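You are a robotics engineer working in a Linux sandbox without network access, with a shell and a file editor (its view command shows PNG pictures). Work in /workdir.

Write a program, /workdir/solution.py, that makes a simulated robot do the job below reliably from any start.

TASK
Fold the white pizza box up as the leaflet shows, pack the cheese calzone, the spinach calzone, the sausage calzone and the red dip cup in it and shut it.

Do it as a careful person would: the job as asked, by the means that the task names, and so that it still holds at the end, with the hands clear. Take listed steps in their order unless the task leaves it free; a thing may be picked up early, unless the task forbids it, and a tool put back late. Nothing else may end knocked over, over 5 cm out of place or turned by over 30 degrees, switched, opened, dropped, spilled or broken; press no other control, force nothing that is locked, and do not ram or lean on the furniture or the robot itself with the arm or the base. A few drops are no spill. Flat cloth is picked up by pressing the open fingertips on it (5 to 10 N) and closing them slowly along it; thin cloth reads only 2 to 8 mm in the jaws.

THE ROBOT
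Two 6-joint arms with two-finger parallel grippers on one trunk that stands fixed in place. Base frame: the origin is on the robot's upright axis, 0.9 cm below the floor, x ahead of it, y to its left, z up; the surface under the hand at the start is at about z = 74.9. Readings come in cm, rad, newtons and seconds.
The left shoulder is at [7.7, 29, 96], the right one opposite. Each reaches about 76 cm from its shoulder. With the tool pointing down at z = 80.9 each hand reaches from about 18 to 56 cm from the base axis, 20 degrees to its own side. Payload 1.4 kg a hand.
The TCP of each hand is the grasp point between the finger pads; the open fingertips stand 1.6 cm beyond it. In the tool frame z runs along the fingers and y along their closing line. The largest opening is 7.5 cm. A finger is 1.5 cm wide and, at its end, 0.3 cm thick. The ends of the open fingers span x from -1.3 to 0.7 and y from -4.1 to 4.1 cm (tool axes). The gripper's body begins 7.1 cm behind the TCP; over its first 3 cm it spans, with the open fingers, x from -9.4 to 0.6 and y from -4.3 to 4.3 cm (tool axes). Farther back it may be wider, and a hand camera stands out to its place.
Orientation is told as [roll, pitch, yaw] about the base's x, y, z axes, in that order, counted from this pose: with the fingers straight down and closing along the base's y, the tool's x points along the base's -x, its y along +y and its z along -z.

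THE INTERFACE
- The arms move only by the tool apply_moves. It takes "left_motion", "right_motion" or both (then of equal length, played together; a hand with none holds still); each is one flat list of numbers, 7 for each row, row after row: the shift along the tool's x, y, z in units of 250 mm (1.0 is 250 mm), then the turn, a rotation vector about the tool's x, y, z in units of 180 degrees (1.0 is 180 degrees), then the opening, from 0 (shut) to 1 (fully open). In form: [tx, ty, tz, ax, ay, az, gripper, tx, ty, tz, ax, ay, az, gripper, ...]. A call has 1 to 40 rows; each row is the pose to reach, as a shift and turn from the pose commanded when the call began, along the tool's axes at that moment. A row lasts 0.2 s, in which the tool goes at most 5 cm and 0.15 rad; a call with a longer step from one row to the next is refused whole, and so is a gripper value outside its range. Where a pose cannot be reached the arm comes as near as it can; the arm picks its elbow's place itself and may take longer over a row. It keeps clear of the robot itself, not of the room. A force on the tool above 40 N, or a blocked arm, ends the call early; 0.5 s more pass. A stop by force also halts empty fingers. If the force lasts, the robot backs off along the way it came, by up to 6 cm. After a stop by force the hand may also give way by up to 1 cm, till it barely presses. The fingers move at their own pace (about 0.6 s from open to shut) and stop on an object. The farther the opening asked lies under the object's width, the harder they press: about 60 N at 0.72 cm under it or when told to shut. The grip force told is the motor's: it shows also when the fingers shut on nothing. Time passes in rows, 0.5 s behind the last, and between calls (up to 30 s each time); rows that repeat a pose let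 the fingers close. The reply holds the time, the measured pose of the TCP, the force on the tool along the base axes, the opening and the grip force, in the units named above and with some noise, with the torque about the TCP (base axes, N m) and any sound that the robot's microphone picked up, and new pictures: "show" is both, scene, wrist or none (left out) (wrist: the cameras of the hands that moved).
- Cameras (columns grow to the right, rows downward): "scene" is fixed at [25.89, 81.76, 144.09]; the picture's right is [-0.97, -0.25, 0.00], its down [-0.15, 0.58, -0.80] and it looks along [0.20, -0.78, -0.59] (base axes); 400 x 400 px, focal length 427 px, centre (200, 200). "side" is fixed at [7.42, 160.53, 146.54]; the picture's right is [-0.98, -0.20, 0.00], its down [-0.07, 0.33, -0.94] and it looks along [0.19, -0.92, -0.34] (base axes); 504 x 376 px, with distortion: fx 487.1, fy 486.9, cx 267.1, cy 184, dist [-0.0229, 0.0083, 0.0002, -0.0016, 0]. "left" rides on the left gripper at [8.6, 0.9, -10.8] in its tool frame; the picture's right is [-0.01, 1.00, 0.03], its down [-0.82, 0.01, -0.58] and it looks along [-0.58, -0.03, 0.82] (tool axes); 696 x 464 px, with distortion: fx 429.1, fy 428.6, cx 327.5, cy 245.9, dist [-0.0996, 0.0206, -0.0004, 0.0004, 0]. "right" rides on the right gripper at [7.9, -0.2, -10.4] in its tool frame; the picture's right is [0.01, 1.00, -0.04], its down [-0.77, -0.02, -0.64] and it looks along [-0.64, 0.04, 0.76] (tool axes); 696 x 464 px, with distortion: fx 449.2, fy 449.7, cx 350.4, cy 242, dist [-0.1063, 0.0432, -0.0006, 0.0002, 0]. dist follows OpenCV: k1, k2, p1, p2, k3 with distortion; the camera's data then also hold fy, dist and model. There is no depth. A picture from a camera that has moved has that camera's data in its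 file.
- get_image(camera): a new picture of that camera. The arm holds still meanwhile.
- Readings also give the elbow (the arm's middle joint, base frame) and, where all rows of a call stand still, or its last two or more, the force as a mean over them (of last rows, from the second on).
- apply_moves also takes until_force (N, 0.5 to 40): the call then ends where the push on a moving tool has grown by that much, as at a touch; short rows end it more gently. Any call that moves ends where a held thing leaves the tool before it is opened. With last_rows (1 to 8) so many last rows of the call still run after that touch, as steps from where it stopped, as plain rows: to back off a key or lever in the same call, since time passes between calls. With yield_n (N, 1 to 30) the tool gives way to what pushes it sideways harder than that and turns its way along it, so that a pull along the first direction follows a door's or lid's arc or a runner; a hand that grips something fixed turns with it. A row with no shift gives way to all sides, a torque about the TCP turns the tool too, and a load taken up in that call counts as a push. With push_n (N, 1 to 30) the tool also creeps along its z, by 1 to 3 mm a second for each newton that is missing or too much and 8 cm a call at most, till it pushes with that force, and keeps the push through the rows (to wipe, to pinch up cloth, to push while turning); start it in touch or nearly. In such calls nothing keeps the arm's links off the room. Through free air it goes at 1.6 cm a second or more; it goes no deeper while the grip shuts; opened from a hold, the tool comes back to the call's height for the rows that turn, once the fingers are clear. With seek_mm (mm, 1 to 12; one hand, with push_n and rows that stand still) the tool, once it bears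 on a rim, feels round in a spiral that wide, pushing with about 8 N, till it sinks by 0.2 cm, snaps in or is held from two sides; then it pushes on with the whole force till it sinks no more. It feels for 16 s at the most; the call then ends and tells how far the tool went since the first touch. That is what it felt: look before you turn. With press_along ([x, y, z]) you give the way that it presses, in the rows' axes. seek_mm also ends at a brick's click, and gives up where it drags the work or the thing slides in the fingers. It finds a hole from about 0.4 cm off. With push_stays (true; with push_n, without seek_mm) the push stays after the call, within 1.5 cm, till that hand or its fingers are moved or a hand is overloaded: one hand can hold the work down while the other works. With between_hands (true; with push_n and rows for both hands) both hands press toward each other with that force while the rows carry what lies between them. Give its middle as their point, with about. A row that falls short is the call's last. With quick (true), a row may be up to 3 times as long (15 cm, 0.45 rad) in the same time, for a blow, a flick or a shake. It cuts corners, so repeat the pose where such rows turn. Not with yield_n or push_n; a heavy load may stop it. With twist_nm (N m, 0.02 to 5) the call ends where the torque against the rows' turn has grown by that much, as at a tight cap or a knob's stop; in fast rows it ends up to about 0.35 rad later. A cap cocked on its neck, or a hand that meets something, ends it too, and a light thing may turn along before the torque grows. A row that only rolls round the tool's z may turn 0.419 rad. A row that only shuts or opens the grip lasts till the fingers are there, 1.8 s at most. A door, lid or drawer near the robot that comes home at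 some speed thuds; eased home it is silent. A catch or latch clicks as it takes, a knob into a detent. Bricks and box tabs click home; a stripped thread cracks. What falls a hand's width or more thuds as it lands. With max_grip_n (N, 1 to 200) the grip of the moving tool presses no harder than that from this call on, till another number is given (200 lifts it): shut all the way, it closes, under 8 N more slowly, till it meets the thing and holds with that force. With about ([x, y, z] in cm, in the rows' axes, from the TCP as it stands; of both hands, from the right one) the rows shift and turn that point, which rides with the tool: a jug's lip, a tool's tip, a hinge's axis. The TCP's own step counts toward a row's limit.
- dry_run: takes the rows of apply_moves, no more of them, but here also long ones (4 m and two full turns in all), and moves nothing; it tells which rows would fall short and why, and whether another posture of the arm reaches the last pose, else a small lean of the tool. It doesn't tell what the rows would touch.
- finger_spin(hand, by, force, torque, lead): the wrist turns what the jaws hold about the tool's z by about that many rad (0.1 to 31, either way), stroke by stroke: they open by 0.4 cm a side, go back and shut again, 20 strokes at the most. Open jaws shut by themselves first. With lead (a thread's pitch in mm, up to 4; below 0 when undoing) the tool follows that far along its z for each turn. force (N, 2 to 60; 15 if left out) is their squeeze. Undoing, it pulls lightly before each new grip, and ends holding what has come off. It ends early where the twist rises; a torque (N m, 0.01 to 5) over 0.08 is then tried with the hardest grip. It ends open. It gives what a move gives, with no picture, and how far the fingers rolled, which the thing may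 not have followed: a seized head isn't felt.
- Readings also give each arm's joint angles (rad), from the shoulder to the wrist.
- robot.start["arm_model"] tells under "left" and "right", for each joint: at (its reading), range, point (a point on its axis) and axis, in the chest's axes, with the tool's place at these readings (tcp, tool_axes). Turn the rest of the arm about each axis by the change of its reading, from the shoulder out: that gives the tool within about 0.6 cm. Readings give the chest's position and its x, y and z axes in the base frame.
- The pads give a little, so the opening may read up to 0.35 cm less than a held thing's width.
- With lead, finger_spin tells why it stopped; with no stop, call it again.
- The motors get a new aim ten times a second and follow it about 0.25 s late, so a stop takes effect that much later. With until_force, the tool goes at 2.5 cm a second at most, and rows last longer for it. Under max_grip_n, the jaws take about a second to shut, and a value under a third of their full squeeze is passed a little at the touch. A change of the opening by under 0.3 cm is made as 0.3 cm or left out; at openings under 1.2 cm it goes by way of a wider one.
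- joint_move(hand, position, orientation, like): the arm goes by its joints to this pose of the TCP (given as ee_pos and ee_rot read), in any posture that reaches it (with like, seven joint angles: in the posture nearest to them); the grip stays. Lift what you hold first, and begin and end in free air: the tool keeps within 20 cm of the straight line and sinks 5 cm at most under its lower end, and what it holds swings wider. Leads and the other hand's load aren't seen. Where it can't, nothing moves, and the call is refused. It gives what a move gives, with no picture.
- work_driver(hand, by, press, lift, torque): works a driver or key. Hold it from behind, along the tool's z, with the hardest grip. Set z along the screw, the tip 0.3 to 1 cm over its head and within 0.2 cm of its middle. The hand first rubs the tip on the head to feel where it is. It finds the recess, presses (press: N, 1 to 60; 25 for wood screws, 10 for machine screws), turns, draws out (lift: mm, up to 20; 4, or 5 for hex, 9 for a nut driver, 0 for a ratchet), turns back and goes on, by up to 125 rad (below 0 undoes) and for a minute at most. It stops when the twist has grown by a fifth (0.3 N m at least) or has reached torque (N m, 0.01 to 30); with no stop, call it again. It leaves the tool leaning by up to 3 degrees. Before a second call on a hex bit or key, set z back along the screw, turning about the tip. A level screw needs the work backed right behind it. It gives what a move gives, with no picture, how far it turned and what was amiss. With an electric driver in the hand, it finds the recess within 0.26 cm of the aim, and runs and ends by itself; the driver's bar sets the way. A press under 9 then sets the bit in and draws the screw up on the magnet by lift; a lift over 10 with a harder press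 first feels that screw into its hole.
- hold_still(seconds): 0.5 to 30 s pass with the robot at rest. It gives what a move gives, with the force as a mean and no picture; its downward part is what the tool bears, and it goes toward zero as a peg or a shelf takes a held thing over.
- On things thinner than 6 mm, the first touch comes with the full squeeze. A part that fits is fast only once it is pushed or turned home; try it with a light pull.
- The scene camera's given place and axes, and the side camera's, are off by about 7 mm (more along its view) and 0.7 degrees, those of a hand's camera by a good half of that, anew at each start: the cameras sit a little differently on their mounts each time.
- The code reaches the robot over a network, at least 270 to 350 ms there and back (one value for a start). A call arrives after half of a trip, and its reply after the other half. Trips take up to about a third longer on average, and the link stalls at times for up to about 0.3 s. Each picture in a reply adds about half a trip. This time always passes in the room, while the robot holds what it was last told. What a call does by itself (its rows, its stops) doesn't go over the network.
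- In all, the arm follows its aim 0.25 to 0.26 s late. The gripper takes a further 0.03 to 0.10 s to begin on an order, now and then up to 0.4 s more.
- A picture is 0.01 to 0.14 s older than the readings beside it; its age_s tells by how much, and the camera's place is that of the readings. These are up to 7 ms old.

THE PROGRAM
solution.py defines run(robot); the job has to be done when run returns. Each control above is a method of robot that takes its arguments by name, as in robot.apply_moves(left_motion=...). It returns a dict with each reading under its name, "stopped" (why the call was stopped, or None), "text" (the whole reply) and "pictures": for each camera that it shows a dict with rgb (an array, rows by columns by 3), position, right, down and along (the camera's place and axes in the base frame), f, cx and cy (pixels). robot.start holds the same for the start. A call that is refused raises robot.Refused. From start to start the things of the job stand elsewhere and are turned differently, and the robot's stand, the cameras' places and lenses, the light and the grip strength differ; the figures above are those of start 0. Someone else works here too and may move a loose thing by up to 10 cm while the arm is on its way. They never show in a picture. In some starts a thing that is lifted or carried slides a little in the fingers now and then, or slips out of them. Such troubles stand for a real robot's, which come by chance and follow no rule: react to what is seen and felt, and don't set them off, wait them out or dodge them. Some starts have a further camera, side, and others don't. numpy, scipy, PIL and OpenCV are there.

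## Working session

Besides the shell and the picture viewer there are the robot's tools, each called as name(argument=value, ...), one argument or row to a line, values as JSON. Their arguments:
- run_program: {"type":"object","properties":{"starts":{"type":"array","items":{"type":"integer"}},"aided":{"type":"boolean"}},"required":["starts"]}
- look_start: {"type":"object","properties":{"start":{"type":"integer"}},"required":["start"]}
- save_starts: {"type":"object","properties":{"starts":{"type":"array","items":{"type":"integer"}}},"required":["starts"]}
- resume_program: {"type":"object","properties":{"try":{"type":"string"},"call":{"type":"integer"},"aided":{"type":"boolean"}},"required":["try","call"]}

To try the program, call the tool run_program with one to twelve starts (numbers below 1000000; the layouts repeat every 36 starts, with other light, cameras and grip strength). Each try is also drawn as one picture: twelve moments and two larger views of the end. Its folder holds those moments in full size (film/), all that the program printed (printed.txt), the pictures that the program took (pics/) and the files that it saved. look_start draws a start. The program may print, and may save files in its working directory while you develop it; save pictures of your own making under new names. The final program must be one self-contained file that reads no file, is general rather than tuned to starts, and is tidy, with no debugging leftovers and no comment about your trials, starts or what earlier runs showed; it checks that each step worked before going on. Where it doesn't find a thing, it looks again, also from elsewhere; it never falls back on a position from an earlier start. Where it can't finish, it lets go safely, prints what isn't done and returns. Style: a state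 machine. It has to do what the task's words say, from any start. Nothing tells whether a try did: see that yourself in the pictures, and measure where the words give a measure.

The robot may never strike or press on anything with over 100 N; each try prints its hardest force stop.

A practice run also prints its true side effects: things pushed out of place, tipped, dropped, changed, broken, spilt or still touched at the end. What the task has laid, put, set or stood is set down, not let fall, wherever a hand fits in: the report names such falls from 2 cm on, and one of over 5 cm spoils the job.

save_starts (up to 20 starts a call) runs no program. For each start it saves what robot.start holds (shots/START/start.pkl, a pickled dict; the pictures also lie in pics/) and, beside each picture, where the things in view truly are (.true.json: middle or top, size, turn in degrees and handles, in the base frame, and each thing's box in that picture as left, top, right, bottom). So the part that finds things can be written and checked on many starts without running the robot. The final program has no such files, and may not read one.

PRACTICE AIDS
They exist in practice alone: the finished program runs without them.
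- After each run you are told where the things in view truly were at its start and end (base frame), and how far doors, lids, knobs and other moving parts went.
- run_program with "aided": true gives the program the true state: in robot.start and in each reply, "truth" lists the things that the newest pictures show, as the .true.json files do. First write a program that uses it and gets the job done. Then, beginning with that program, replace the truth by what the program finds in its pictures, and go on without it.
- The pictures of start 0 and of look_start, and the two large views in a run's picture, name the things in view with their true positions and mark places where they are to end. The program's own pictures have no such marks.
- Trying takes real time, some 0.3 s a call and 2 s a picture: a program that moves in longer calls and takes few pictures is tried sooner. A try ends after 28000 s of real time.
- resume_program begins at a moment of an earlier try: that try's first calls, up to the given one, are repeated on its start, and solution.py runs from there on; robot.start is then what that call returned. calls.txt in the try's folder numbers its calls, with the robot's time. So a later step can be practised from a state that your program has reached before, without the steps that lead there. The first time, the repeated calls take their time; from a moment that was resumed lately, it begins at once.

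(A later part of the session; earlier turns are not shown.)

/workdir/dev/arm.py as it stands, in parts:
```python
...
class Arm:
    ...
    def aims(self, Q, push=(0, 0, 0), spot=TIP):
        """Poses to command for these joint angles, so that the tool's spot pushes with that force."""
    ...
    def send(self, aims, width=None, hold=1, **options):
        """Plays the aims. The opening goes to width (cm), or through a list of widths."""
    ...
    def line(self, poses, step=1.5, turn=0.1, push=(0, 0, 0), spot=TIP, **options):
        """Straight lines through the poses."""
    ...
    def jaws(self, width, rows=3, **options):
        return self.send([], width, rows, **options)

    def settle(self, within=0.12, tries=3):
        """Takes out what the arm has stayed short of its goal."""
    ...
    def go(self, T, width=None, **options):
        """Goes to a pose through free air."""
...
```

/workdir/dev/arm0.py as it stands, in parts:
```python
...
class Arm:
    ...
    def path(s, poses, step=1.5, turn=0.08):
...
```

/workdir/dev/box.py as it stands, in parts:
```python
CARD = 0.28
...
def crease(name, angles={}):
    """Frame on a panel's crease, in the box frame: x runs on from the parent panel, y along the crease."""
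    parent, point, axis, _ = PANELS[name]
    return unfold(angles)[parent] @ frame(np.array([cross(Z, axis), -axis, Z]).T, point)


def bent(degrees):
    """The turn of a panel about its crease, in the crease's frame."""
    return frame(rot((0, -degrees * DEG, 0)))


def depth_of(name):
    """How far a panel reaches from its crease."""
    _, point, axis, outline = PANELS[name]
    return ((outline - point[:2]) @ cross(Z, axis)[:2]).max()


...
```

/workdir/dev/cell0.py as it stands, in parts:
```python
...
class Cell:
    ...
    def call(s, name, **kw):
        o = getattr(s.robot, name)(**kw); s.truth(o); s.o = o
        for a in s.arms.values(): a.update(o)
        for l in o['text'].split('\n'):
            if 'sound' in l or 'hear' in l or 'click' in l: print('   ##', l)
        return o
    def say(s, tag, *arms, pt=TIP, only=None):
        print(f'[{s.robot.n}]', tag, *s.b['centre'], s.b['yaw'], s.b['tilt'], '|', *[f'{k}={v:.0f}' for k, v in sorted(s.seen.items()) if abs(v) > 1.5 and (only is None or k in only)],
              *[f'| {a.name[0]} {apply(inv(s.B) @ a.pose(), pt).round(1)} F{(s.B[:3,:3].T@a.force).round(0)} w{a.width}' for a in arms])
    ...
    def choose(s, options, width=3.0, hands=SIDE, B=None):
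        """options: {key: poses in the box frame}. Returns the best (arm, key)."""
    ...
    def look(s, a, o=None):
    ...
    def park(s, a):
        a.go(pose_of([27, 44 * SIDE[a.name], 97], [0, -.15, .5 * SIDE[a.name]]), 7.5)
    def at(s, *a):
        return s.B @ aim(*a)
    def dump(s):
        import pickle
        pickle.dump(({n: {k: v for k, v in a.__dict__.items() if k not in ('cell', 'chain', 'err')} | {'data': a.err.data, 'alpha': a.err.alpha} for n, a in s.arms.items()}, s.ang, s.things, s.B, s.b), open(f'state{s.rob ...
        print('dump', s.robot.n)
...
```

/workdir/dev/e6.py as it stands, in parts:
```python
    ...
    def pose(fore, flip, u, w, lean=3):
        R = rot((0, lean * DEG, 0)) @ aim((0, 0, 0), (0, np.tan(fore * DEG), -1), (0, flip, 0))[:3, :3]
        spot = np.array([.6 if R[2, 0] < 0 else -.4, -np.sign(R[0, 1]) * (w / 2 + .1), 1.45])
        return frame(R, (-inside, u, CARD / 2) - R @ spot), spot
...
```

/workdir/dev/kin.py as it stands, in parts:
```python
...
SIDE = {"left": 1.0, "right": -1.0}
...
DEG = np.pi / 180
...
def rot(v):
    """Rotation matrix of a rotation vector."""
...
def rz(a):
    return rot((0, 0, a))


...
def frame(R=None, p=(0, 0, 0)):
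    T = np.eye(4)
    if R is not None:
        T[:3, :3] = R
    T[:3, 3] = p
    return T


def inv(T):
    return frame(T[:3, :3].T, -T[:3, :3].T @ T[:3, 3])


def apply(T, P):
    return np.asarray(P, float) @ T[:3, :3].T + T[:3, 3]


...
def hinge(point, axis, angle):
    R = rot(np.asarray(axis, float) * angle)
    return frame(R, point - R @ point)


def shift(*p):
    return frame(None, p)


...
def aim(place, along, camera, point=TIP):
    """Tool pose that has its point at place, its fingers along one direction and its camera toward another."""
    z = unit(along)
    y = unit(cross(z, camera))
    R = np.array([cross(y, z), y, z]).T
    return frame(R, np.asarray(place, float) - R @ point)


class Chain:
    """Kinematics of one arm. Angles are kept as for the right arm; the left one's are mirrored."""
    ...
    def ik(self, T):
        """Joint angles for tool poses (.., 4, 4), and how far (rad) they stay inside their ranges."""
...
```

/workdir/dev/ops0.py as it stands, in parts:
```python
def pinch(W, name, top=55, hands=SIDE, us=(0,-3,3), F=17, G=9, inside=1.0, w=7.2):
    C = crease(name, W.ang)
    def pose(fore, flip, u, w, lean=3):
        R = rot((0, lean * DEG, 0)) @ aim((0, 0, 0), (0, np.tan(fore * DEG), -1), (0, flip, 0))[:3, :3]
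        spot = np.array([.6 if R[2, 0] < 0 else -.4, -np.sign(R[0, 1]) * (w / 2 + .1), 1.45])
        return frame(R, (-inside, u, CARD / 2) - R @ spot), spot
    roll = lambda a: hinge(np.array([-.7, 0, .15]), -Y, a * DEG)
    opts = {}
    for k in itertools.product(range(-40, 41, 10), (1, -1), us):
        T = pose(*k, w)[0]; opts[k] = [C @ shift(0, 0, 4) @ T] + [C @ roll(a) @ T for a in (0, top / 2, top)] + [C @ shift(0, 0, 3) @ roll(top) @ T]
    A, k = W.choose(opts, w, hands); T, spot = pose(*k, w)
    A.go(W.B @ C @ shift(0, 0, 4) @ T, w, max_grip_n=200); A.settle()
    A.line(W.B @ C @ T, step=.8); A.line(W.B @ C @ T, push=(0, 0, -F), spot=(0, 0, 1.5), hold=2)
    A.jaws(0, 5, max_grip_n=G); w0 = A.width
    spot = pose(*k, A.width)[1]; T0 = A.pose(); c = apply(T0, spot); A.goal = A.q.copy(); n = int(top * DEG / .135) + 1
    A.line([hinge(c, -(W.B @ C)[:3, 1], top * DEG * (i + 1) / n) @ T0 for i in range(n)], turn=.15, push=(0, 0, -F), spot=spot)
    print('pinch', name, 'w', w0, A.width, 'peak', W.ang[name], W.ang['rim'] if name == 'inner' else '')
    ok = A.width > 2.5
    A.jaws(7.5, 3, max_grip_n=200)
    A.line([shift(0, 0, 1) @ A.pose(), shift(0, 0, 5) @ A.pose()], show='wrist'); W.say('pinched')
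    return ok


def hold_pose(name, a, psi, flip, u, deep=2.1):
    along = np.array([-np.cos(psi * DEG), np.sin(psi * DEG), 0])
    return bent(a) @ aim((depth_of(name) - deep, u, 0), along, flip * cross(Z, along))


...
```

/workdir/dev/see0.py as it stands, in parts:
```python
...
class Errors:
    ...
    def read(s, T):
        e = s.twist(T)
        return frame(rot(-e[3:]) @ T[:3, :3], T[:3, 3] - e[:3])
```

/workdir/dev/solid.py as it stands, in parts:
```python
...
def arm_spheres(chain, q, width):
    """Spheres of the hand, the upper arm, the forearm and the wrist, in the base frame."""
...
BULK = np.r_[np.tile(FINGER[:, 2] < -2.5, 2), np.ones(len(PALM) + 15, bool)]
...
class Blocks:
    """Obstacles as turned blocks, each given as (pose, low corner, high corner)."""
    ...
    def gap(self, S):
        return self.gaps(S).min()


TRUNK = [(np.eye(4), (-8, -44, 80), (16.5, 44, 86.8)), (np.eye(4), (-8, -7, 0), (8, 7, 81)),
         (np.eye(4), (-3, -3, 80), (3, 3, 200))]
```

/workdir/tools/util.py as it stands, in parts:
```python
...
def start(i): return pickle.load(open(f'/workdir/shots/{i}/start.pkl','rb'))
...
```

run_program(
  starts=[17],
  aided=true,
)

```text
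start 17: the program ran to its end; ended at 283 s after 117 calls; force stops 1, the hardest at 40 N; side effects: calzone box is still touched; picture: runs/016_start17/film.png
truly, at the start (base frame, cm): white pizza box middle [43.9, 6.2, 75.1], turned -168.0 degrees; cheese calzone middle [25.9, 32.6, 76.0], turned -116.0 degrees; white pizza box inside top [43.9, 6.0, 75.2], turned -168.0 degrees; spinach calzone middle [46.2, 42.5, 76.0], turned 97.0 degrees; sausage calzone middle [65.9, -33.4, 76.0], turned -55.0 degrees; red dip cup middle [38.4, -35.6, 76.2], turned -74.0 degrees; white pizza box right back ear middle [34.1, -9.4, 75.1], turned to 0.0 degrees (shut 90.0, open 0.0); white pizza box front wall middle [41.1, 19.2, 75.1], turned to -0.0 degrees (shut 90.0, open 0.0); white pizza box right front ear middle [28.6, 16.5, 75.1], turned to -0.0 degrees (shut 90.0, open 0.0); white pizza box wall top middle [40.4, 22.2, 75.1], turned to -0.0 degrees (shut 90.0, open 0.0); white pizza box inner wall middle [39.8, 25.0, 75.1], turned to 0.0 degrees (shut 90.0, open 0.0); white pizza box right side middle [31.3, 3.5, 75.1], turned to 0.0 degrees (shut 90.0, open 0.0); white pizza box right lid wing middle [37.8, -22.2, 75.1], turned to 0.0 degrees (shut 90.0, open 0.0); white pizza box back wall middle [46.6, -6.8, 75.1], turned to -0.0 degrees (shut 90.0, open 0.0); white pizza box left front ear middle [53.6, 21.8, 75.1], turned to -0.0 degrees (shut 90.0, open 0.0); white pizza box lid middle [49.3, -19.3, 75.1], turned to 0.0 degrees (shut 90.0, open 0.0)
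truly, at the end (base frame, cm): white pizza box middle [38.3, 3.9, 75.1], turned -167.0 degrees; cheese calzone middle [25.9, 32.6, 76.0], turned -116.0 degrees; white pizza box inside top [38.3, 3.8, 75.2], turned -167.0 degrees; spinach calzone middle [46.2, 42.5, 76.0], turned 97.0 degrees; sausage calzone middle [65.9, -33.4, 76.0], turned -55.0 degrees; red dip cup middle [36.1, -36.6, 76.2], turned -72.0 degrees; white pizza box right side middle [25.8, 1.1, 75.5], turned to 8.5 degrees (shut 90.0, open 0.0); white pizza box right front ear middle [22.9, 14.0, 75.5], turned to 0.0 degrees (shut 90.0, open 0.0); white pizza box right back ear middle [28.8, -11.8, 75.5], turned to 0.0 degrees (shut 90.0, open 0.0); white pizza box front wall middle [35.3, 16.9, 75.1], turned to 0.0 degrees (shut 90.0, open 0.0); white pizza box back wall middle [41.3, -9.1, 75.1], turned to 0.0 degrees (shut 90.0, open 0.0); white pizza box wall top middle [34.7, 19.8, 75.1], turned to 0.0 degrees (shut 90.0, open 0.0); white pizza box inner wall middle [34.0, 22.7, 75.1], turned to 0.0 degrees (shut 90.0, open 0.0); white pizza box left side middle [50.8, 6.8, 75.1], turned to 0.0 degrees (shut 90.0, open 0.0); white pizza box right lid wing middle [32.7, -24.5, 75.1], turned to 0.0 degrees (shut 90.0, open 0.0); white pizza box left front ear middle [47.8, 19.7, 75.1], turned to 0.0 degrees (shut 90.0, open 0.0)
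truly, parts that move: white pizza box right back ear turns from 90 (shut) to 0 (open) degrees: 0 at the start, 0 to 0 on the way, 0 at the end; white pizza box front wall turns from 90 (shut) to 0 (open) degrees: -0 at the start, -0 to 0.1 on the way, 0 at the end; white pizza box right front ear turns from 90 (shut) to 0 (open) degrees: -0 at the start, -0 to -0 on the way, 0 at the end; white pizza box wall top turns from 90 (shut) to 0 (open) degrees: -0 at the start, -0 to -0 on the way, 0 at the end; white pizza box inner wall turns from 90 (shut) to 0 (open) degrees: 0 at the start, 0 to 0 on the way, 0 at the end; white pizza box right side turns from 90 (shut) to 0 (open) degrees: 0 at the start, 0 to 25.6 on the way, 8.5 at the end; white pizza box right lid wing turns from 90 (shut) to 0 (open) degrees: 0 at the start, 0 to 0 on the way, 0 at the end; white pizza box back wall turns from 90 (shut) to 0 (open) degrees: -0 at the start, -0 to 0.1 on the way, 0 at the end
look left 145 0.13 [ 0.06 -0.33 -0.15] [-0.3 -2.9 -2.4]
look left 227 0.16 [-0.09 -0.27  0.22] [ 0.3 -0.3 -0.2]
look left 154 0.17 [ 0.12 -0.24 -0.1 ] [-0.2 -0.4  0.6]
look left 157 0.17 [-0.22 -0.05  0.11] [ 0.2  0.1 -0.5]
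10 (8, 5, 6) f 13.7 9.6 xi 9.6 w 5.64 3.87 g 3.2 0.1 peak 0.3 [-0.6 -0.2]
10 (8, 8, 6) f 13.3 10.3 xi 10.1 w 5.1 4.02 g 7.0 0.1 peak 0.0 [-0.5 -0.2]
10 (12, 5, 6) f 17.4 12.5 xi 9.5 w 6.6 3.96 g 3.4 0.1 peak 0.0 [-0.5 -0.2]
10 (12, 8, 6) f 18.7 14.1 xi 9.6 w 5.58 4.14 g 6.1 0.0 peak 0.0 [-0.5 -0.3]
10 (12, 12, 6) f 17.0 14.6 xi 10.0 w 5.25 5.1 g 7.6 8.1 peak 16.0 [-0.4 -0.1]
10 (12, 8, 3) f 18.8 13.8 xi 9.5 w 5.61 4.08 g 6.2 0.1 peak 1.0 [-0.6 -0.2]
10 (16, 8, 6) f 22.9 18.7 xi 9.5 w 5.73 5.67 g 9.3 6.2 peak 17.7 [-0.6 -0.1]
10 (16, 12, 6) f 21.5 18.7 xi 9.4 w 5.76 5.61 g 9.3 10.6 peak 19.6 [-0.7 -0.1]
35 (8, 5, 6) left arm: stopped in row 5 (left hand): the force on the tool passed its limit at 40 N (th
35 (8, 8, 6) f 20.8 14.5 xi 9.8 w 5.4 4.83 g 6.0 12.3 peak 21.3 [-0.2 -0.3]
35 (12, 5, 6) f 26.8 15.7 xi 9.4 w 6.36 4.59 g 4.6 0.0 peak 6.3 [-0.5 -0.1]
35 (12, 8, 6) f 28.4 19.9 xi 9.6 w 5.52 5.43 g 5.4 4.8 peak 24.3 [-0.5 -0.1]
35 (12, 12, 6) f 26.8 19.1 xi 9.5 w 5.58 5.46 g 8.5 9.6 peak 23.5 [-0.5 -0.2]
35 (12, 8, 3) f 27.0 20.3 xi 9.6 w 5.55 5.28 g 6.1 9.7 peak 24.2 [-0.4 -0.2]
35 (16, 8, 6) f 29.9 25.2 xi 9.4 w 5.73 5.22 g 5.4 11.8 peak 25.6 [-0.6 -0.1]
35 (16, 12, 6) left arm: , approached as far as the arm can: row 1 (row 1: the arm would meet the robot's
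    main(r)
  File "solution.py", line 760, in main
    A.jaws(7.5, 2, max_grip_n=200); A.line(shift(0, 0, 3) @ A.pose(),show='wrist' if G==12 else 'none')
  File "solution.py", line 543, in line
    return self.send(self.aims(Q, push, spot), **options)
  File "solution.py", line 528, in send
    raise Fault(f"{self.name} arm: " + (reply["stopped"] or reply["text"].split("out of reach")[1][:150]))
<run_path>.Fault: left arm: , approached as far as the arm can: row 1 (row 1: the arm would meet the robot's body; short by 1.9 cm and 0.017 rad)
right_ee_pos: [26.77, -44.32, 97
calls 117 cpu 1.0
```

```bash
cd /workdir; python3 - <<'E'
s=open('dev/ops0.py').read()
s=s.replace("F=17, G=9","F=15, G=11")
s=s.replace("""A.line(W.B @ C @ T, step=.8); A.line(W.B @ C @ T, push=(0, 0, -F), spot=(0, 0, 1.5), hold=2)
    A.jaws(0, 5, max_grip_n=G); w0 = A.width""","""A.line([W.B @ C @ shift(0, 0, 1) @ T, W.B @ C @ T, W.B @ C @ shift(0, 0, -.4) @ T], step=.8)
    A.goal = A.q.copy(); A.trim *= 0; A.send(A.aims([A.goal] * 3, (0, 0, -F), spot * [1, .4, 1])); f = A.force[2]
    A.jaws(depth_of(name) - 1.8, 3, max_grip_n=G); w0 = A.width""")
s=s.replace("n = int(top * DEG / .135) + 1","n = int(top * DEG / .08) + 1").replace("'w', w0,","'f', f, A.force[2], 'w', w0,").replace("ok = A.width > 2.5","ok = A.squeeze > 2")
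open('dev/ops0.py','w').write(s)
E
./mk kin cam box solid see0 arm cell0 ops0 e5
```

```text
(no output)
```

run_program(
  starts=[17],
  aided=true,
)

```text
start 17: the program ran to its end; ended at 63 s after 25 calls; force stops 0; side effects: none; picture: runs/017_start17/film.png
truly, at the start (base frame, cm): white pizza box middle [43.9, 6.2, 75.1], turned -168.0 degrees; cheese calzone middle [25.9, 32.6, 76.0], turned -116.0 degrees; white pizza box inside top [43.9, 6.0, 75.2], turned -168.0 degrees; spinach calzone middle [46.2, 42.5, 76.0], turned 97.0 degrees; sausage calzone middle [65.9, -33.4, 76.0], turned -55.0 degrees; red dip cup middle [38.4, -35.6, 76.2], turned -74.0 degrees; white pizza box right back ear middle [34.1, -9.4, 75.1], turned to 0.0 degrees (shut 90.0, open 0.0); white pizza box front wall middle [41.1, 19.2, 75.1], turned to -0.0 degrees (shut 90.0, open 0.0); white pizza box right front ear middle [28.6, 16.5, 75.1], turned to -0.0 degrees (shut 90.0, open 0.0); white pizza box wall top middle [40.4, 22.2, 75.1], turned to -0.0 degrees (shut 90.0, open 0.0); white pizza box inner wall middle [39.8, 25.0, 75.1], turned to 0.0 degrees (shut 90.0, open 0.0); white pizza box right side middle [31.3, 3.5, 75.1], turned to 0.0 degrees (shut 90.0, open 0.0); white pizza box right lid wing middle [37.8, -22.2, 75.1], turned to 0.0 degrees (shut 90.0, open 0.0); white pizza box back wall middle [46.6, -6.8, 75.1], turned to -0.0 degrees (shut 90.0, open 0.0); white pizza box left front ear middle [53.6, 21.8, 75.1], turned to -0.0 degrees (shut 90.0, open 0.0); white pizza box lid middle [49.3, -19.3, 75.1], turned to 0.0 degrees (shut 90.0, open 0.0)
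truly, at the end (base frame, cm): white pizza box middle [42.9, 5.7, 75.1], turned -168.0 degrees; cheese calzone middle [25.9, 32.6, 76.0], turned -116.0 degrees; white pizza box inside top [43.0, 5.5, 75.2], turned -168.0 degrees; spinach calzone middle [46.2, 42.5, 76.0], turned 97.0 degrees; sausage calzone middle [66.3, -33.6, 76.0], turned -56.0 degrees; red dip cup middle [38.4, -35.6, 76.2], turned -74.0 degrees; white pizza box right side middle [30.7, 3.0, 76.2], turned to 25.5 degrees (shut 90.0, open 0.0); white pizza box right back ear middle [33.5, -9.9, 76.2], turned to 0.1 degrees (shut 90.0, open 0.0); white pizza box back wall middle [45.8, -7.3, 75.1], turned to -0.0 degrees (shut 90.0, open 0.0); white pizza box right front ear middle [27.9, 16.0, 76.2], turned to 0.0 degrees (shut 90.0, open 0.0); white pizza box front wall middle [40.1, 18.7, 75.1], turned to 0.1 degrees (shut 90.0, open 0.0); white pizza box wall top middle [39.5, 21.6, 75.1], turned to -0.0 degrees (shut 90.0, open 0.0); white pizza box right lid wing middle [37.1, -22.7, 75.1], turned to 0.0 degrees (shut 90.0, open 0.0); white pizza box left side middle [55.5, 8.4, 75.1], turned to 0.0 degrees (shut 90.0, open 0.0); white pizza box inner wall middle [38.8, 24.5, 75.1], turned to -0.0 degrees (shut 90.0, open 0.0); white pizza box lid middle [48.5, -19.8, 75.1], turned to 0.0 degrees (shut 90.0, open 0.0)
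truly, parts that move: white pizza box right back ear turns from 90 (shut) to 0 (open) degrees: 0 at the start, 0 to 0.1 on the way, 0.1 at the end; white pizza box front wall turns from 90 (shut) to 0 (open) degrees: -0 at the start, -0 to 0.1 on the way, 0.1 at the end; white pizza box right front ear turns from 90 (shut) to 0 (open) degrees: -0 at the start, -0 to -0 on the way, 0 at the end; white pizza box wall top turns from 90 (shut) to 0 (open) degrees: -0 at the start, -0 to -0 on the way, -0 at the end; white pizza box inner wall turns from 90 (shut) to 0 (open) degrees: 0 at the start, 0 to 0 on the way, -0 at the end; white pizza box right side turns from 90 (shut) to 0 (open) degrees: 0 at the start, 0 to 57.1 on the way, 25.5 at the end; white pizza box right lid wing turns from 90 (shut) to 0 (open) degrees: 0 at the start, 0 to 0 on the way, 0 at the end; white pizza box back wall turns from 90 (shut) to 0 (open) degrees: -0 at the start, -0 to -0 on the way, -0 at the end
look left 146 0.12 [ 0.03 -0.3  -0.19] [-0.3 -2.8 -2.4]
look left 226 0.12 [-0.08 -0.29  0.26] [ 0.3 -0.4 -0.1]
look left 153 0.18 [ 0.13 -0.22 -0.08] [-0.2 -0.4  0.6]
look left 199 0.18 [-0.57 -0.31  0.25] [ 0.2  0.5 -0.4]
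choose 0.8 left (40, -1, 0)
pinch side+ f 22.5 15.3 w 5.67 3.36 peak 2.6 
[15] pinched 43.2 5.9 75.1 -167.0 0 | side+=3
choose 0.81 left (30, -1, 3)
pinch side+ f 22.7 17.1 w 5.85 4.83 peak 57.1 
[25] pinched 42.9 5.7 75.1 -168.0 0 | side+=26
dump 25
  File "solution.py", line 787, in run
    main(r)
  File "solution.py", line 751, in main
    A,turn=grab(W,N,a,140,hands=['left'])
  File "solution.py", line 732, in grab
    A, k = W.choose(opts, w, hands)
  File "solution.py", line 672, in choose
    if best[1] is None: raise Fault('no way')
<run_path>.Fault: no way
calls 25 cpu 0.6
```

```bash
cd /workdir; cat > tmp/chk.py <<'E'
import sys,time; sys.path.insert(0,'/workdir/tools')
from util import *
for f in 'kin cam box solid see0 arm cell0 ops0'.split(): exec(open(f'/workdir/dev/{f}.py').read())
s=start(0); CH={n:Chain(n,s['arm_model'][n]) for n in SIDE}
TR=Blocks(TRUNK)
def okay(hand,T,w=3,table=74.9):
    q,m=CH[hand].ik(T)
    if m<.08: return 'J'
    S=arm_spheres(CH[hand],q,w)[BULK]
    return 'B' if TR.gap(S)<1.2 else 'T' if (S[:,2]-S[:,3]).min()-table<.7 else '.'
E
cat > tmp/g3.py <<'E'
exec(open('/workdir/tmp/chk.py').read())
for cx,cy in ((43,6),(36,6),(40,18)):
  B=frame(rz(np.pi),[cx,cy,75.05]); print(cx,cy,'angles 30..150')
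  for n in ('side+','side-'):
    for h in SIDE:
      for flip in (1,-1):
        out=[''.join(okay(h,B@crease(n)@hold_pose(n,a,psi,flip,0)) for a in range(30,151,10)) for psi in (-50,-25,0,25,50)]
        if max(o.count('.') for o in out)>5: print('  ',n,h[0],flip,*out)
E
python3 tmp/g3.py
```

```text
43 6 angles 30..150
   side+ l 1 JJJJJJJJJJJJJ BB......JJJJJ BB.......JJJJ BB.........JJ JJ..........J
   side+ r -1 JB..........T BB........JJJ BB......JJJJJ JB.JJJJJJJJJJ JJJJJJJJJJJJJ
   side- l 1 JJJJJTTTTTTTT JJJJJ.......T JJJJJJ.JJJJ.. JJJJJJJJJJJJJ JJJJJJJJJJJJJ
   side- l -1 JJJJJ.......T JJJJJJ....... JJJJJJJ...... JJJJJJJJJ...T JJJJJJJJJJJJJ
   side- r 1 JJJJJJJJJJJJJ JJJJJJJJJJJJJ JJJJJJJJJ.... JJJJJJJ...... JJJJJJ......T
36 6 angles 30..150
   side+ l 1 JJJJJJJJJJJJJ BBBBB....JJJJ BBBBB......JJ BBBBB.......J JJJJB.......T
   side+ r -1 JBBBB.......T BBBBB.......J BBBBB....JJJJ JJBBJJJJJJJJJ JJJJJJJJJJJJJ
   side- l 1 JJJTTTTTTTTTT JJJJ........T JJJJJJJJJJJJJ JJJJJJJJJJJJJ JJJJJJJJJJJJJ
   side- l -1 JJJ.........J JJJJJ........ JJJJJJ....... JJJJJJJJ....T JJJJJJJJJJJJJ
   side- r 1 JJJJJJJJJJJJJ JJJJJJJJJJJJJ JJJJJJJJ..... JJJJJJ....... JJJJ........T
40 18 angles 30..150
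   side+ l 1 BBBTTTTTJJJJJ BBB.......JJJ BBB........JJ JJJJ.......JJ JJJJ........J
   side+ l -1 JJJJJJJJJJJJJ JJJJJJJJJ.JJJ JJJJ.......JJ JJJJ........J JBBTTTTTTTTTJ
   side+ r -1 BBB.........T BBB.....JJJJJ BBBJJJJJJJJJJ JJJJJJJJJJJJJ JJJJJJJJJJJJJ
   side- l 1 JJJJTTTTTTTTT JJJJJ.......T JJJJJ........ JJJJJJ..JJJJJ JJJJJJJJJJJJJ
   side- l -1 JJJJJ.......T JJJJJ........ JJJJJ........ JJJJJJ......T JJJJJJJJJTTTT
```

```bash
cd /workdir; cat > dev/ops0.py <<'E'
def upright(fore, flip):
    """Tool orientation in a crease's frame: closing across the crease, leaning along it."""
    return aim((0, 0, 0), (0, np.tan(fore * DEG), -1), (0, flip, 0))[:3, :3]


def corner(R, y):
    return np.array([.55 if R[2, 0] < 0 else -.35, y, 1.45])


def fold(W, name, top, hands=SIDE, us=(0,-3,3), F=17, G=8, roll=45, test=None):
    C = crease(name, W.ang); D = depth_of(name) - (.28 if name == 'inner' else 0); w = min(7.5, D + 2.3); inside = w - D - .65
    def pinch_pose(fore, flip, u, w, lean=3.5):
        R = rot((0, lean * DEG, 0)) @ upright(fore, flip); spot = corner(R, -np.sign(R[0, 1]) * (w / 2 + .1))
        return frame(R, (-inside, u, CARD / 2) - R @ spot), spot
    def grip_pose(fore, flip, u, a, r=2.6):
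        R = upright(fore, flip)
        return bent(a - 90) @ frame(R, (0, u, r) - R @ corner(R, 0))
    opts = {}
    for k in itertools.product(range(-40, 41, 10), (1, -1), us):
        T = pinch_pose(*k, w)[0]
        opts[k] = [C @ P for P in [shift(0, 0, 4) @ T] + [hinge(np.array([-inside, 0, 0]), -Y, a * DEG) @ T for a in (0, roll / 2, roll)] + [grip_pose(*k, a) for a in (top, 90)] + [grip_pose(*k, 90, 7)]]
    A, k = W.choose(opts, 5, hands); T, spot = pinch_pose(*k, w)
    H = W.B @ C
    A.go(H @ shift(0, 0, 4) @ T, w, max_grip_n=200); A.settle()
    A.line([H @ shift(0, 0, 1) @ T, H @ T, H @ shift(0, 0, -.4) @ T], step=.8)
    A.goal = A.q.copy(); A.trim *= 0; A.send(A.aims([A.goal] * 3, (0, 0, -F), spot * [1, .3, 1])); f = A.force[2]
    A.jaws(D - 1.8, 3, max_grip_n=G); w0 = A.width
    spot = pinch_pose(*k, A.width)[1]; T0 = A.pose(); c = apply(T0, spot); A.goal = A.q.copy(); n = int(roll * DEG / .08) + 1
    A.line([hinge(c, -H[:3, 1], roll * DEG * (i + 1) / n) @ T0 for i in range(n)], push=(0, 0, -F), spot=spot)
    print('pinch', name, 'f', f, A.force[2], 'w', w0, A.width, 'peak', W.ang[name], W.ang['rim'] if name == 'inner' else '')
    ok = A.squeeze > 2
    # where the crease now lies, judged by the inner fingertip
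    slid = (apply(inv(H), c)[0] + w0 - D) ; H = H @ shift(slid, 0, 0)
    A.line(shift(0, 0, 1.2) @ A.pose(), width=7.5, max_grip_n=200, hold=2)
    if not ok:
        A.line(shift(0, 0, 4) @ A.pose(), show='wrist'); return False
    mid = D * .45
    A.line([H @ shift(mid, 0, 0) @ grip_pose(*k, 90, 2.5), H @ shift(mid, 0, 0) @ grip_pose(*k, 90, .75)], step=1); W.say('over', A)
    A.jaws(0, 3, max_grip_n=12); W.say('jam', A)
    A.line(H @ grip_pose(*k, 90, D - 2.4), step=.4, hold=2); W.say('lifted', A)
    A.jaws(0, 2, max_grip_n=30)
    def turn(a, b, **kw): A.line([H @ grip_pose(*k, t, D - 2.4) for t in np.linspace(a, b, int(abs(b - a) / 7) + 2)[1:]], turn=.15, **kw)
    if test: a = test(A, turn)
    else:
        turn(90, top); W.say('top', A); a = top - 40; turn(top, a)
    A.jaws(3, 2, max_grip_n=200); A.line(H @ grip_pose(*k, a, D + 3), show='wrist'); W.say('folded ' + name)
    return True
E
cat > dev/e5.py <<'E'
def main(robot):
    W=Cell(robot); L,R=W.L,W.R
    W.things['leaflet']=(frame(rz(.15),[78,8,75]),(-12,-22,0),(12,22,27))
    W.park(R)
    for p,al,x in (([3,-3,16],[0,0.1,-1],[1,-.4,0]),([6,-10,11],[-.1,.2,-1],[.6,-1,0]),([12,-3,8],[.1,.36,-1],[0,-1,0])):
        W.look(L,L.go(W.at(p,al,x),show='wrist'))
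    N='side+'
    def test(A,turn):
        a=90
        for top,wait in ((90,0),(90,30),(110,0),(125,0),(140,0),(140,30)):
            turn(a,top); peak=W.ang[N]
            if wait: W.call('hold_still',seconds=wait)
            a=top-36; turn(top,a); A.jaws(4,4); print('  ==>',top,wait,'peak',peak,'rest',W.ang[N]); A.jaws(0,4)
        return a
    for _ in range(3):
        if fold(W,N,140,hands=['left'],test=test): break
    W.dump()
E
./mk kin cam box solid see0 arm cell0 ops0 e5
```

```text
(no output)
```

run_program(
  starts=[17],
  aided=true,
)

```text
start 17: the program ran to its end; ended at 28 s after 12 calls; force stops 1, the hardest at 40 N; side effects: calzone box is still touched; calzone box right side is still touched; picture: runs/018_start17/film.png
truly, at the start (base frame, cm): white pizza box middle [43.9, 6.2, 75.1], turned -168.0 degrees; cheese calzone middle [25.9, 32.6, 76.0], turned -116.0 degrees; white pizza box inside top [43.9, 6.0, 75.2], turned -168.0 degrees; spinach calzone middle [46.2, 42.5, 76.0], turned 97.0 degrees; sausage calzone middle [65.9, -33.4, 76.0], turned -55.0 degrees; red dip cup middle [38.4, -35.6, 76.2], turned -74.0 degrees; white pizza box right back ear middle [34.1, -9.4, 75.1], turned to 0.0 degrees (shut 90.0, open 0.0); white pizza box front wall middle [41.1, 19.2, 75.1], turned to -0.0 degrees (shut 90.0, open 0.0); white pizza box right front ear middle [28.6, 16.5, 75.1], turned to -0.0 degrees (shut 90.0, open 0.0); white pizza box wall top middle [40.4, 22.2, 75.1], turned to -0.0 degrees (shut 90.0, open 0.0); white pizza box inner wall middle [39.8, 25.0, 75.1], turned to 0.0 degrees (shut 90.0, open 0.0); white pizza box right side middle [31.3, 3.5, 75.1], turned to 0.0 degrees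 (shut 90.0, open 0.0); white pizza box right lid wing middle [37.8, -22.2, 75.1], turned to 0.0 degrees (shut 90.0, open 0.0); white pizza box back wall middle [46.6, -6.8, 75.1], turned to -0.0 degrees (shut 90.0, open 0.0); white pizza box left front ear middle [53.6, 21.8, 75.1], turned to -0.0 degrees (shut 90.0, open 0.0); white pizza box lid middle [49.3, -19.3, 75.1], turned to 0.0 degrees (shut 90.0, open 0.0)
truly, at the end (base frame, cm): white pizza box middle [43.7, 5.7, 75.1], turned -168.0 degrees; cheese calzone middle [25.9, 32.6, 76.0], turned -116.0 degrees; white pizza box inside top [43.8, 5.5, 75.2], turned -168.0 degrees; spinach calzone middle [46.2, 42.5, 76.0], turned 97.0 degrees; sausage calzone middle [65.9, -33.4, 76.0], turned -55.0 degrees; red dip cup middle [38.4, -35.6, 76.2], turned -74.0 degrees; white pizza box right side middle [31.2, 2.9, 75.2], turned to 2.3 degrees (shut 90.0, open 0.0); white pizza box right front ear middle [28.4, 15.9, 75.2], turned to 0.0 degrees (shut 90.0, open 0.0); white pizza box right back ear middle [34.1, -10.0, 75.2], turned to 0.0 degrees (shut 90.0, open 0.0); white pizza box front wall middle [40.9, 18.7, 75.1], turned to 0.0 degrees (shut 90.0, open 0.0); white pizza box back wall middle [46.6, -7.3, 75.1], turned to 0.0 degrees (shut 90.0, open 0.0); white pizza box wall top middle [40.2, 21.6, 75.1], turned to -0.0 degrees (shut 90.0, open 0.0); white pizza box inner wall middle [39.6, 24.5, 75.1], turned to -0.0 degrees (shut 90.0, open 0.0); white pizza box left side middle [56.2, 8.5, 75.1], turned to 0.0 degrees (shut 90.0, open 0.0); white pizza box right lid wing middle [37.9, -22.7, 75.1], turned to 0.0 degrees (shut 90.0, open 0.0); white pizza box left front ear middle [53.4, 21.4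, 75.1], turned to 0.0 degrees (shut 90.0, open 0.0)
truly, parts that move: white pizza box right back ear turns from 90 (shut) to 0 (open) degrees: 0 at the start, 0 to 0 on the way, 0 at the end; white pizza box front wall turns from 90 (shut) to 0 (open) degrees: -0 at the start, -0 to -0 on the way, 0 at the end; white pizza box right front ear turns from 90 (shut) to 0 (open) degrees: -0 at the start, -0 to -0 on the way, 0 at the end; white pizza box wall top turns from 90 (shut) to 0 (open) degrees: -0 at the start, -0 to -0 on the way, -0 at the end; white pizza box inner wall turns from 90 (shut) to 0 (open) degrees: 0 at the start, 0 to 0 on the way, -0 at the end; white pizza box right side turns from 90 (shut) to 0 (open) degrees: 0 at the start, 0 to 2.3 on the way, 2.3 at the end; white pizza box right lid wing turns from 90 (shut) to 0 (open) degrees: 0 at the start, 0 to 0 on the way, 0 at the end; white pizza box back wall turns from 90 (shut) to 0 (open) degrees: -0 at the start, -0 to -0 on the way, 0 at the end
look left 145 0.15 [ 0.07 -0.31 -0.16] [-0.3 -2.9 -2.4]
look left 225 0.15 [-0.11 -0.28  0.22] [ 0.3 -0.3 -0.2]
look left 153 0.18 [ 0.13 -0.25 -0.11] [-0.2 -0.4  0.6]
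choose 0.7 left (40, -1, 0)
  File "solution.py", line 763, in main
    if fold(W,N,140,hands=['left'],test=test): break
  File "solution.py", line 727, in fold
    A.line([hinge(c, -H[:3, 1], roll * DEG * (i + 1) / n) @ T0 for i in range(n)], push=(0, 0, -F), spot=spot)
  File "solution.py", line 543, in line
    return self.send(self.aims(Q, push, spot), **options)
  File "solution.py", line 528, in send
    raise Fault(f"{self.name} arm: " + (reply["stopped"] or reply["text"].split("out of reach")[1][:150]))
<run_path>.Fault: left arm: stopped in row 3 (left hand): the force on the tool passed its limit at 40 N (the readings are from after the stop); the commanded pose is now the measured one
calls 12 cpu 0.4
```

```bash
cd /workdir && ls -la . dev tmp tools runs && cat mk lp && wc -l dev/*.py
```

```text
.:
total 84
drwxr-xr-x 10 agent agent  4096 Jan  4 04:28 .
drwxr-xr-x 22 root  root   4096 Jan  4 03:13 ..
drwxr-xr-x  2 agent agent  4096 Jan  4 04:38 __pycache__
drwxr-xr-x  2 agent agent  4096 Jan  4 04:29 dev
-rwxr-xr-x  1 agent agent   115 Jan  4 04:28 lp
-rwxr-xr-x  1 agent agent   163 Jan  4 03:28 mk
drwxr-xr-x  2 agent agent  4096 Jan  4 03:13 pics
drwxr-xr-x 20 agent agent  4096 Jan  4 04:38 runs
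drwxr-xr-x 38 agent agent  4096 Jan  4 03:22 shots
-rw-r--r--  1 agent agent 36080 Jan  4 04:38 solution.py
drwxr-xr-x  3 agent agent  4096 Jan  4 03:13 start0
drwxr-xr-x  2 agent agent  4096 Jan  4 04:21 tmp
drwxr-xr-x  2 agent agent  4096 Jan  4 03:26 tools

dev:
total 104
drwxr-xr-x  2 agent agent  4096 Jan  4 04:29 .
drwxr-xr-x 10 agent agent  4096 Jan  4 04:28 ..
-rw-r--r--  1 agent agent  7796 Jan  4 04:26 arm.py
-rw-r--r--  1 agent agent 12151 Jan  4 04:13 arm0.py
-rw-r--r--  1 agent agent  3847 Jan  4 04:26 box.py
-rw-r--r--  1 agent agent   439 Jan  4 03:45 calib.py
-rw-r--r--  1 agent agent  2060 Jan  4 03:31 cam.py
-rw-r--r--  1 agent agent  5057 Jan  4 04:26 cell0.py
-rw-r--r--  1 agent agent  1341 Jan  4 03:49 e1.py
-rw-r--r--  1 agent agent  1735 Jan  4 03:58 e2.py
-rw-r--r--  1 agent agent  1898 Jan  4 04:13 e3.py
-rw-r--r--  1 agent agent  1285 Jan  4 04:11 e4.py
-rw-r--r--  1 agent agent   749 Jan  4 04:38 e5.py
-rw-r--r--  1 agent agent  1696 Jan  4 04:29 e6.py
-rw-r--r--  1 agent agent  1990 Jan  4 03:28 exp_cal.py
-rw-r--r--  1 agent agent  5041 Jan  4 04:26 kin.py
-rw-r--r--  1 agent agent  1357 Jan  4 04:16 log.py
-rw-r--r--  1 agent agent  2919 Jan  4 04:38 ops0.py
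-rw-r--r--  1 agent agent  4636 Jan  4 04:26 see0.py
-rw-r--r--  1 agent agent  2600 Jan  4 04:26 solid.py

runs:
total 80
drwxr-xr-x 20 agent agent 4096 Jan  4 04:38 .
drwxr-xr-x 10 agent agent 4096 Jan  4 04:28 ..
drwxr-xr-x  4 agent agent 4096 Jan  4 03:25 003_start0
drwxr-xr-x  4 agent agent 4096 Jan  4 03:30 004_start0
drwxr-xr-x  4 agent agent 4096 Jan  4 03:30 004_start17
drwxr-xr-x  4 agent agent 4096 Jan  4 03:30 004_start9
drwxr-xr-x  4 agent agent 4096 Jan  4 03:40 005_start17
drwxr-xr-x  4 agent agent 4096 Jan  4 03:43 006_start17
drwxr-xr-x  4 agent agent 4096 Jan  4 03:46 007_start17
drwxr-xr-x  4 agent agent 4096 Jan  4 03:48 008_start17
drwxr-xr-x  4 agent agent 4096 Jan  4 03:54 009_start17
drwxr-xr-x  4 agent agent 4096 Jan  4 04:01 010_start17
drwxr-xr-x  4 agent agent 4096 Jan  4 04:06 011_start0
drwxr-xr-x  4 agent agent 4096 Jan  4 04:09 012_start17
drwxr-xr-x  4 agent agent 4096 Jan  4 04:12 013_start17
drwxr-xr-x  4 agent agent 4096 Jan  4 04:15 014_start17
drwxr-xr-x  4 agent agent 4096 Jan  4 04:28 015_start17
drwxr-xr-x  4 agent agent 4096 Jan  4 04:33 016_start17
drwxr-xr-x  4 agent agent 4096 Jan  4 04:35 017_start17
drwxr-xr-x  4 agent agent 4096 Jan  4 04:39 018_start17

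tmp:
total 7396
drwxr-xr-x  2 agent agent    4096 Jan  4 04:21 .
drwxr-xr-x 10 agent agent    4096 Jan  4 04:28 ..
-rw-r--r--  1 agent agent 5610128 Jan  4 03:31 A.npy
-rw-r--r--  1 agent agent  102545 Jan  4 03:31 D.pkl
-rw-r--r--  1 agent agent     452 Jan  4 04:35 chk.py
-rw-r--r--  1 agent agent    1119 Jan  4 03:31 err0.py
-rw-r--r--  1 agent agent    1701 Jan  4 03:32 err1.py
-rw-r--r--  1 agent agent     629 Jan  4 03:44 err2.py
-rw-r--r--  1 agent agent    1983 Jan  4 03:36 err3.py
-rw-r--r--  1 agent agent     439 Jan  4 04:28 f.py
-rw-r--r--  1 agent agent    3863 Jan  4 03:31 fit0.py
-rw-r--r--  1 agent agent   23083 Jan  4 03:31 fits.pkl
-rw-r--r--  1 agent agent    1170 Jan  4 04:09 g1.py
-rw-r--r--  1 agent agent    1397 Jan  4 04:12 g2.py
-rw-r--r--  1 agent agent     418 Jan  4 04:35 g3.py
-rw-r--r--  1 agent agent    1080 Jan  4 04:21 g4.py
-rw-r--r--  1 agent agent  795159 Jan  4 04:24 m.png
-rw-r--r--  1 agent agent  978514 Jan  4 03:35 m2.png

tools:
total 16
drwxr-xr-x  2 agent agent 4096 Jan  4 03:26 .
drwxr-xr-x 10 agent agent 4096 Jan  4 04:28 ..
-rw-r--r--  1 agent agent  892 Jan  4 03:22 mont.py
-rw-r--r--  1 agent agent 1612 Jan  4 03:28 util.py
#!/bin/bash
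cd /workdir; out=""; for f in "$@"; do cat dev/$f.py; echo; echo; done > solution.py; cat dev/log.py >> solution.py; python3 -m py_compile solution.py
#!/bin/bash
d=$(ls -d /workdir/runs/* | sort | tail -${1:-1} | head -1); echo $d; cut -c1-${2:-170} $d/printed.txt
  165 dev/arm.py
  219 dev/arm0.py
   87 dev/box.py
    8 dev/calib.py
   46 dev/cam.py
   75 dev/cell0.py
   22 dev/e1.py
   24 dev/e2.py
   26 dev/e3.py
   24 dev/e4.py
   17 dev/e5.py
   22 dev/e6.py
   40 dev/exp_cal.py
  155 dev/kin.py
   33 dev/log.py
   47 dev/ops0.py
   93 dev/see0.py
   63 dev/solid.py
 1166 total
```

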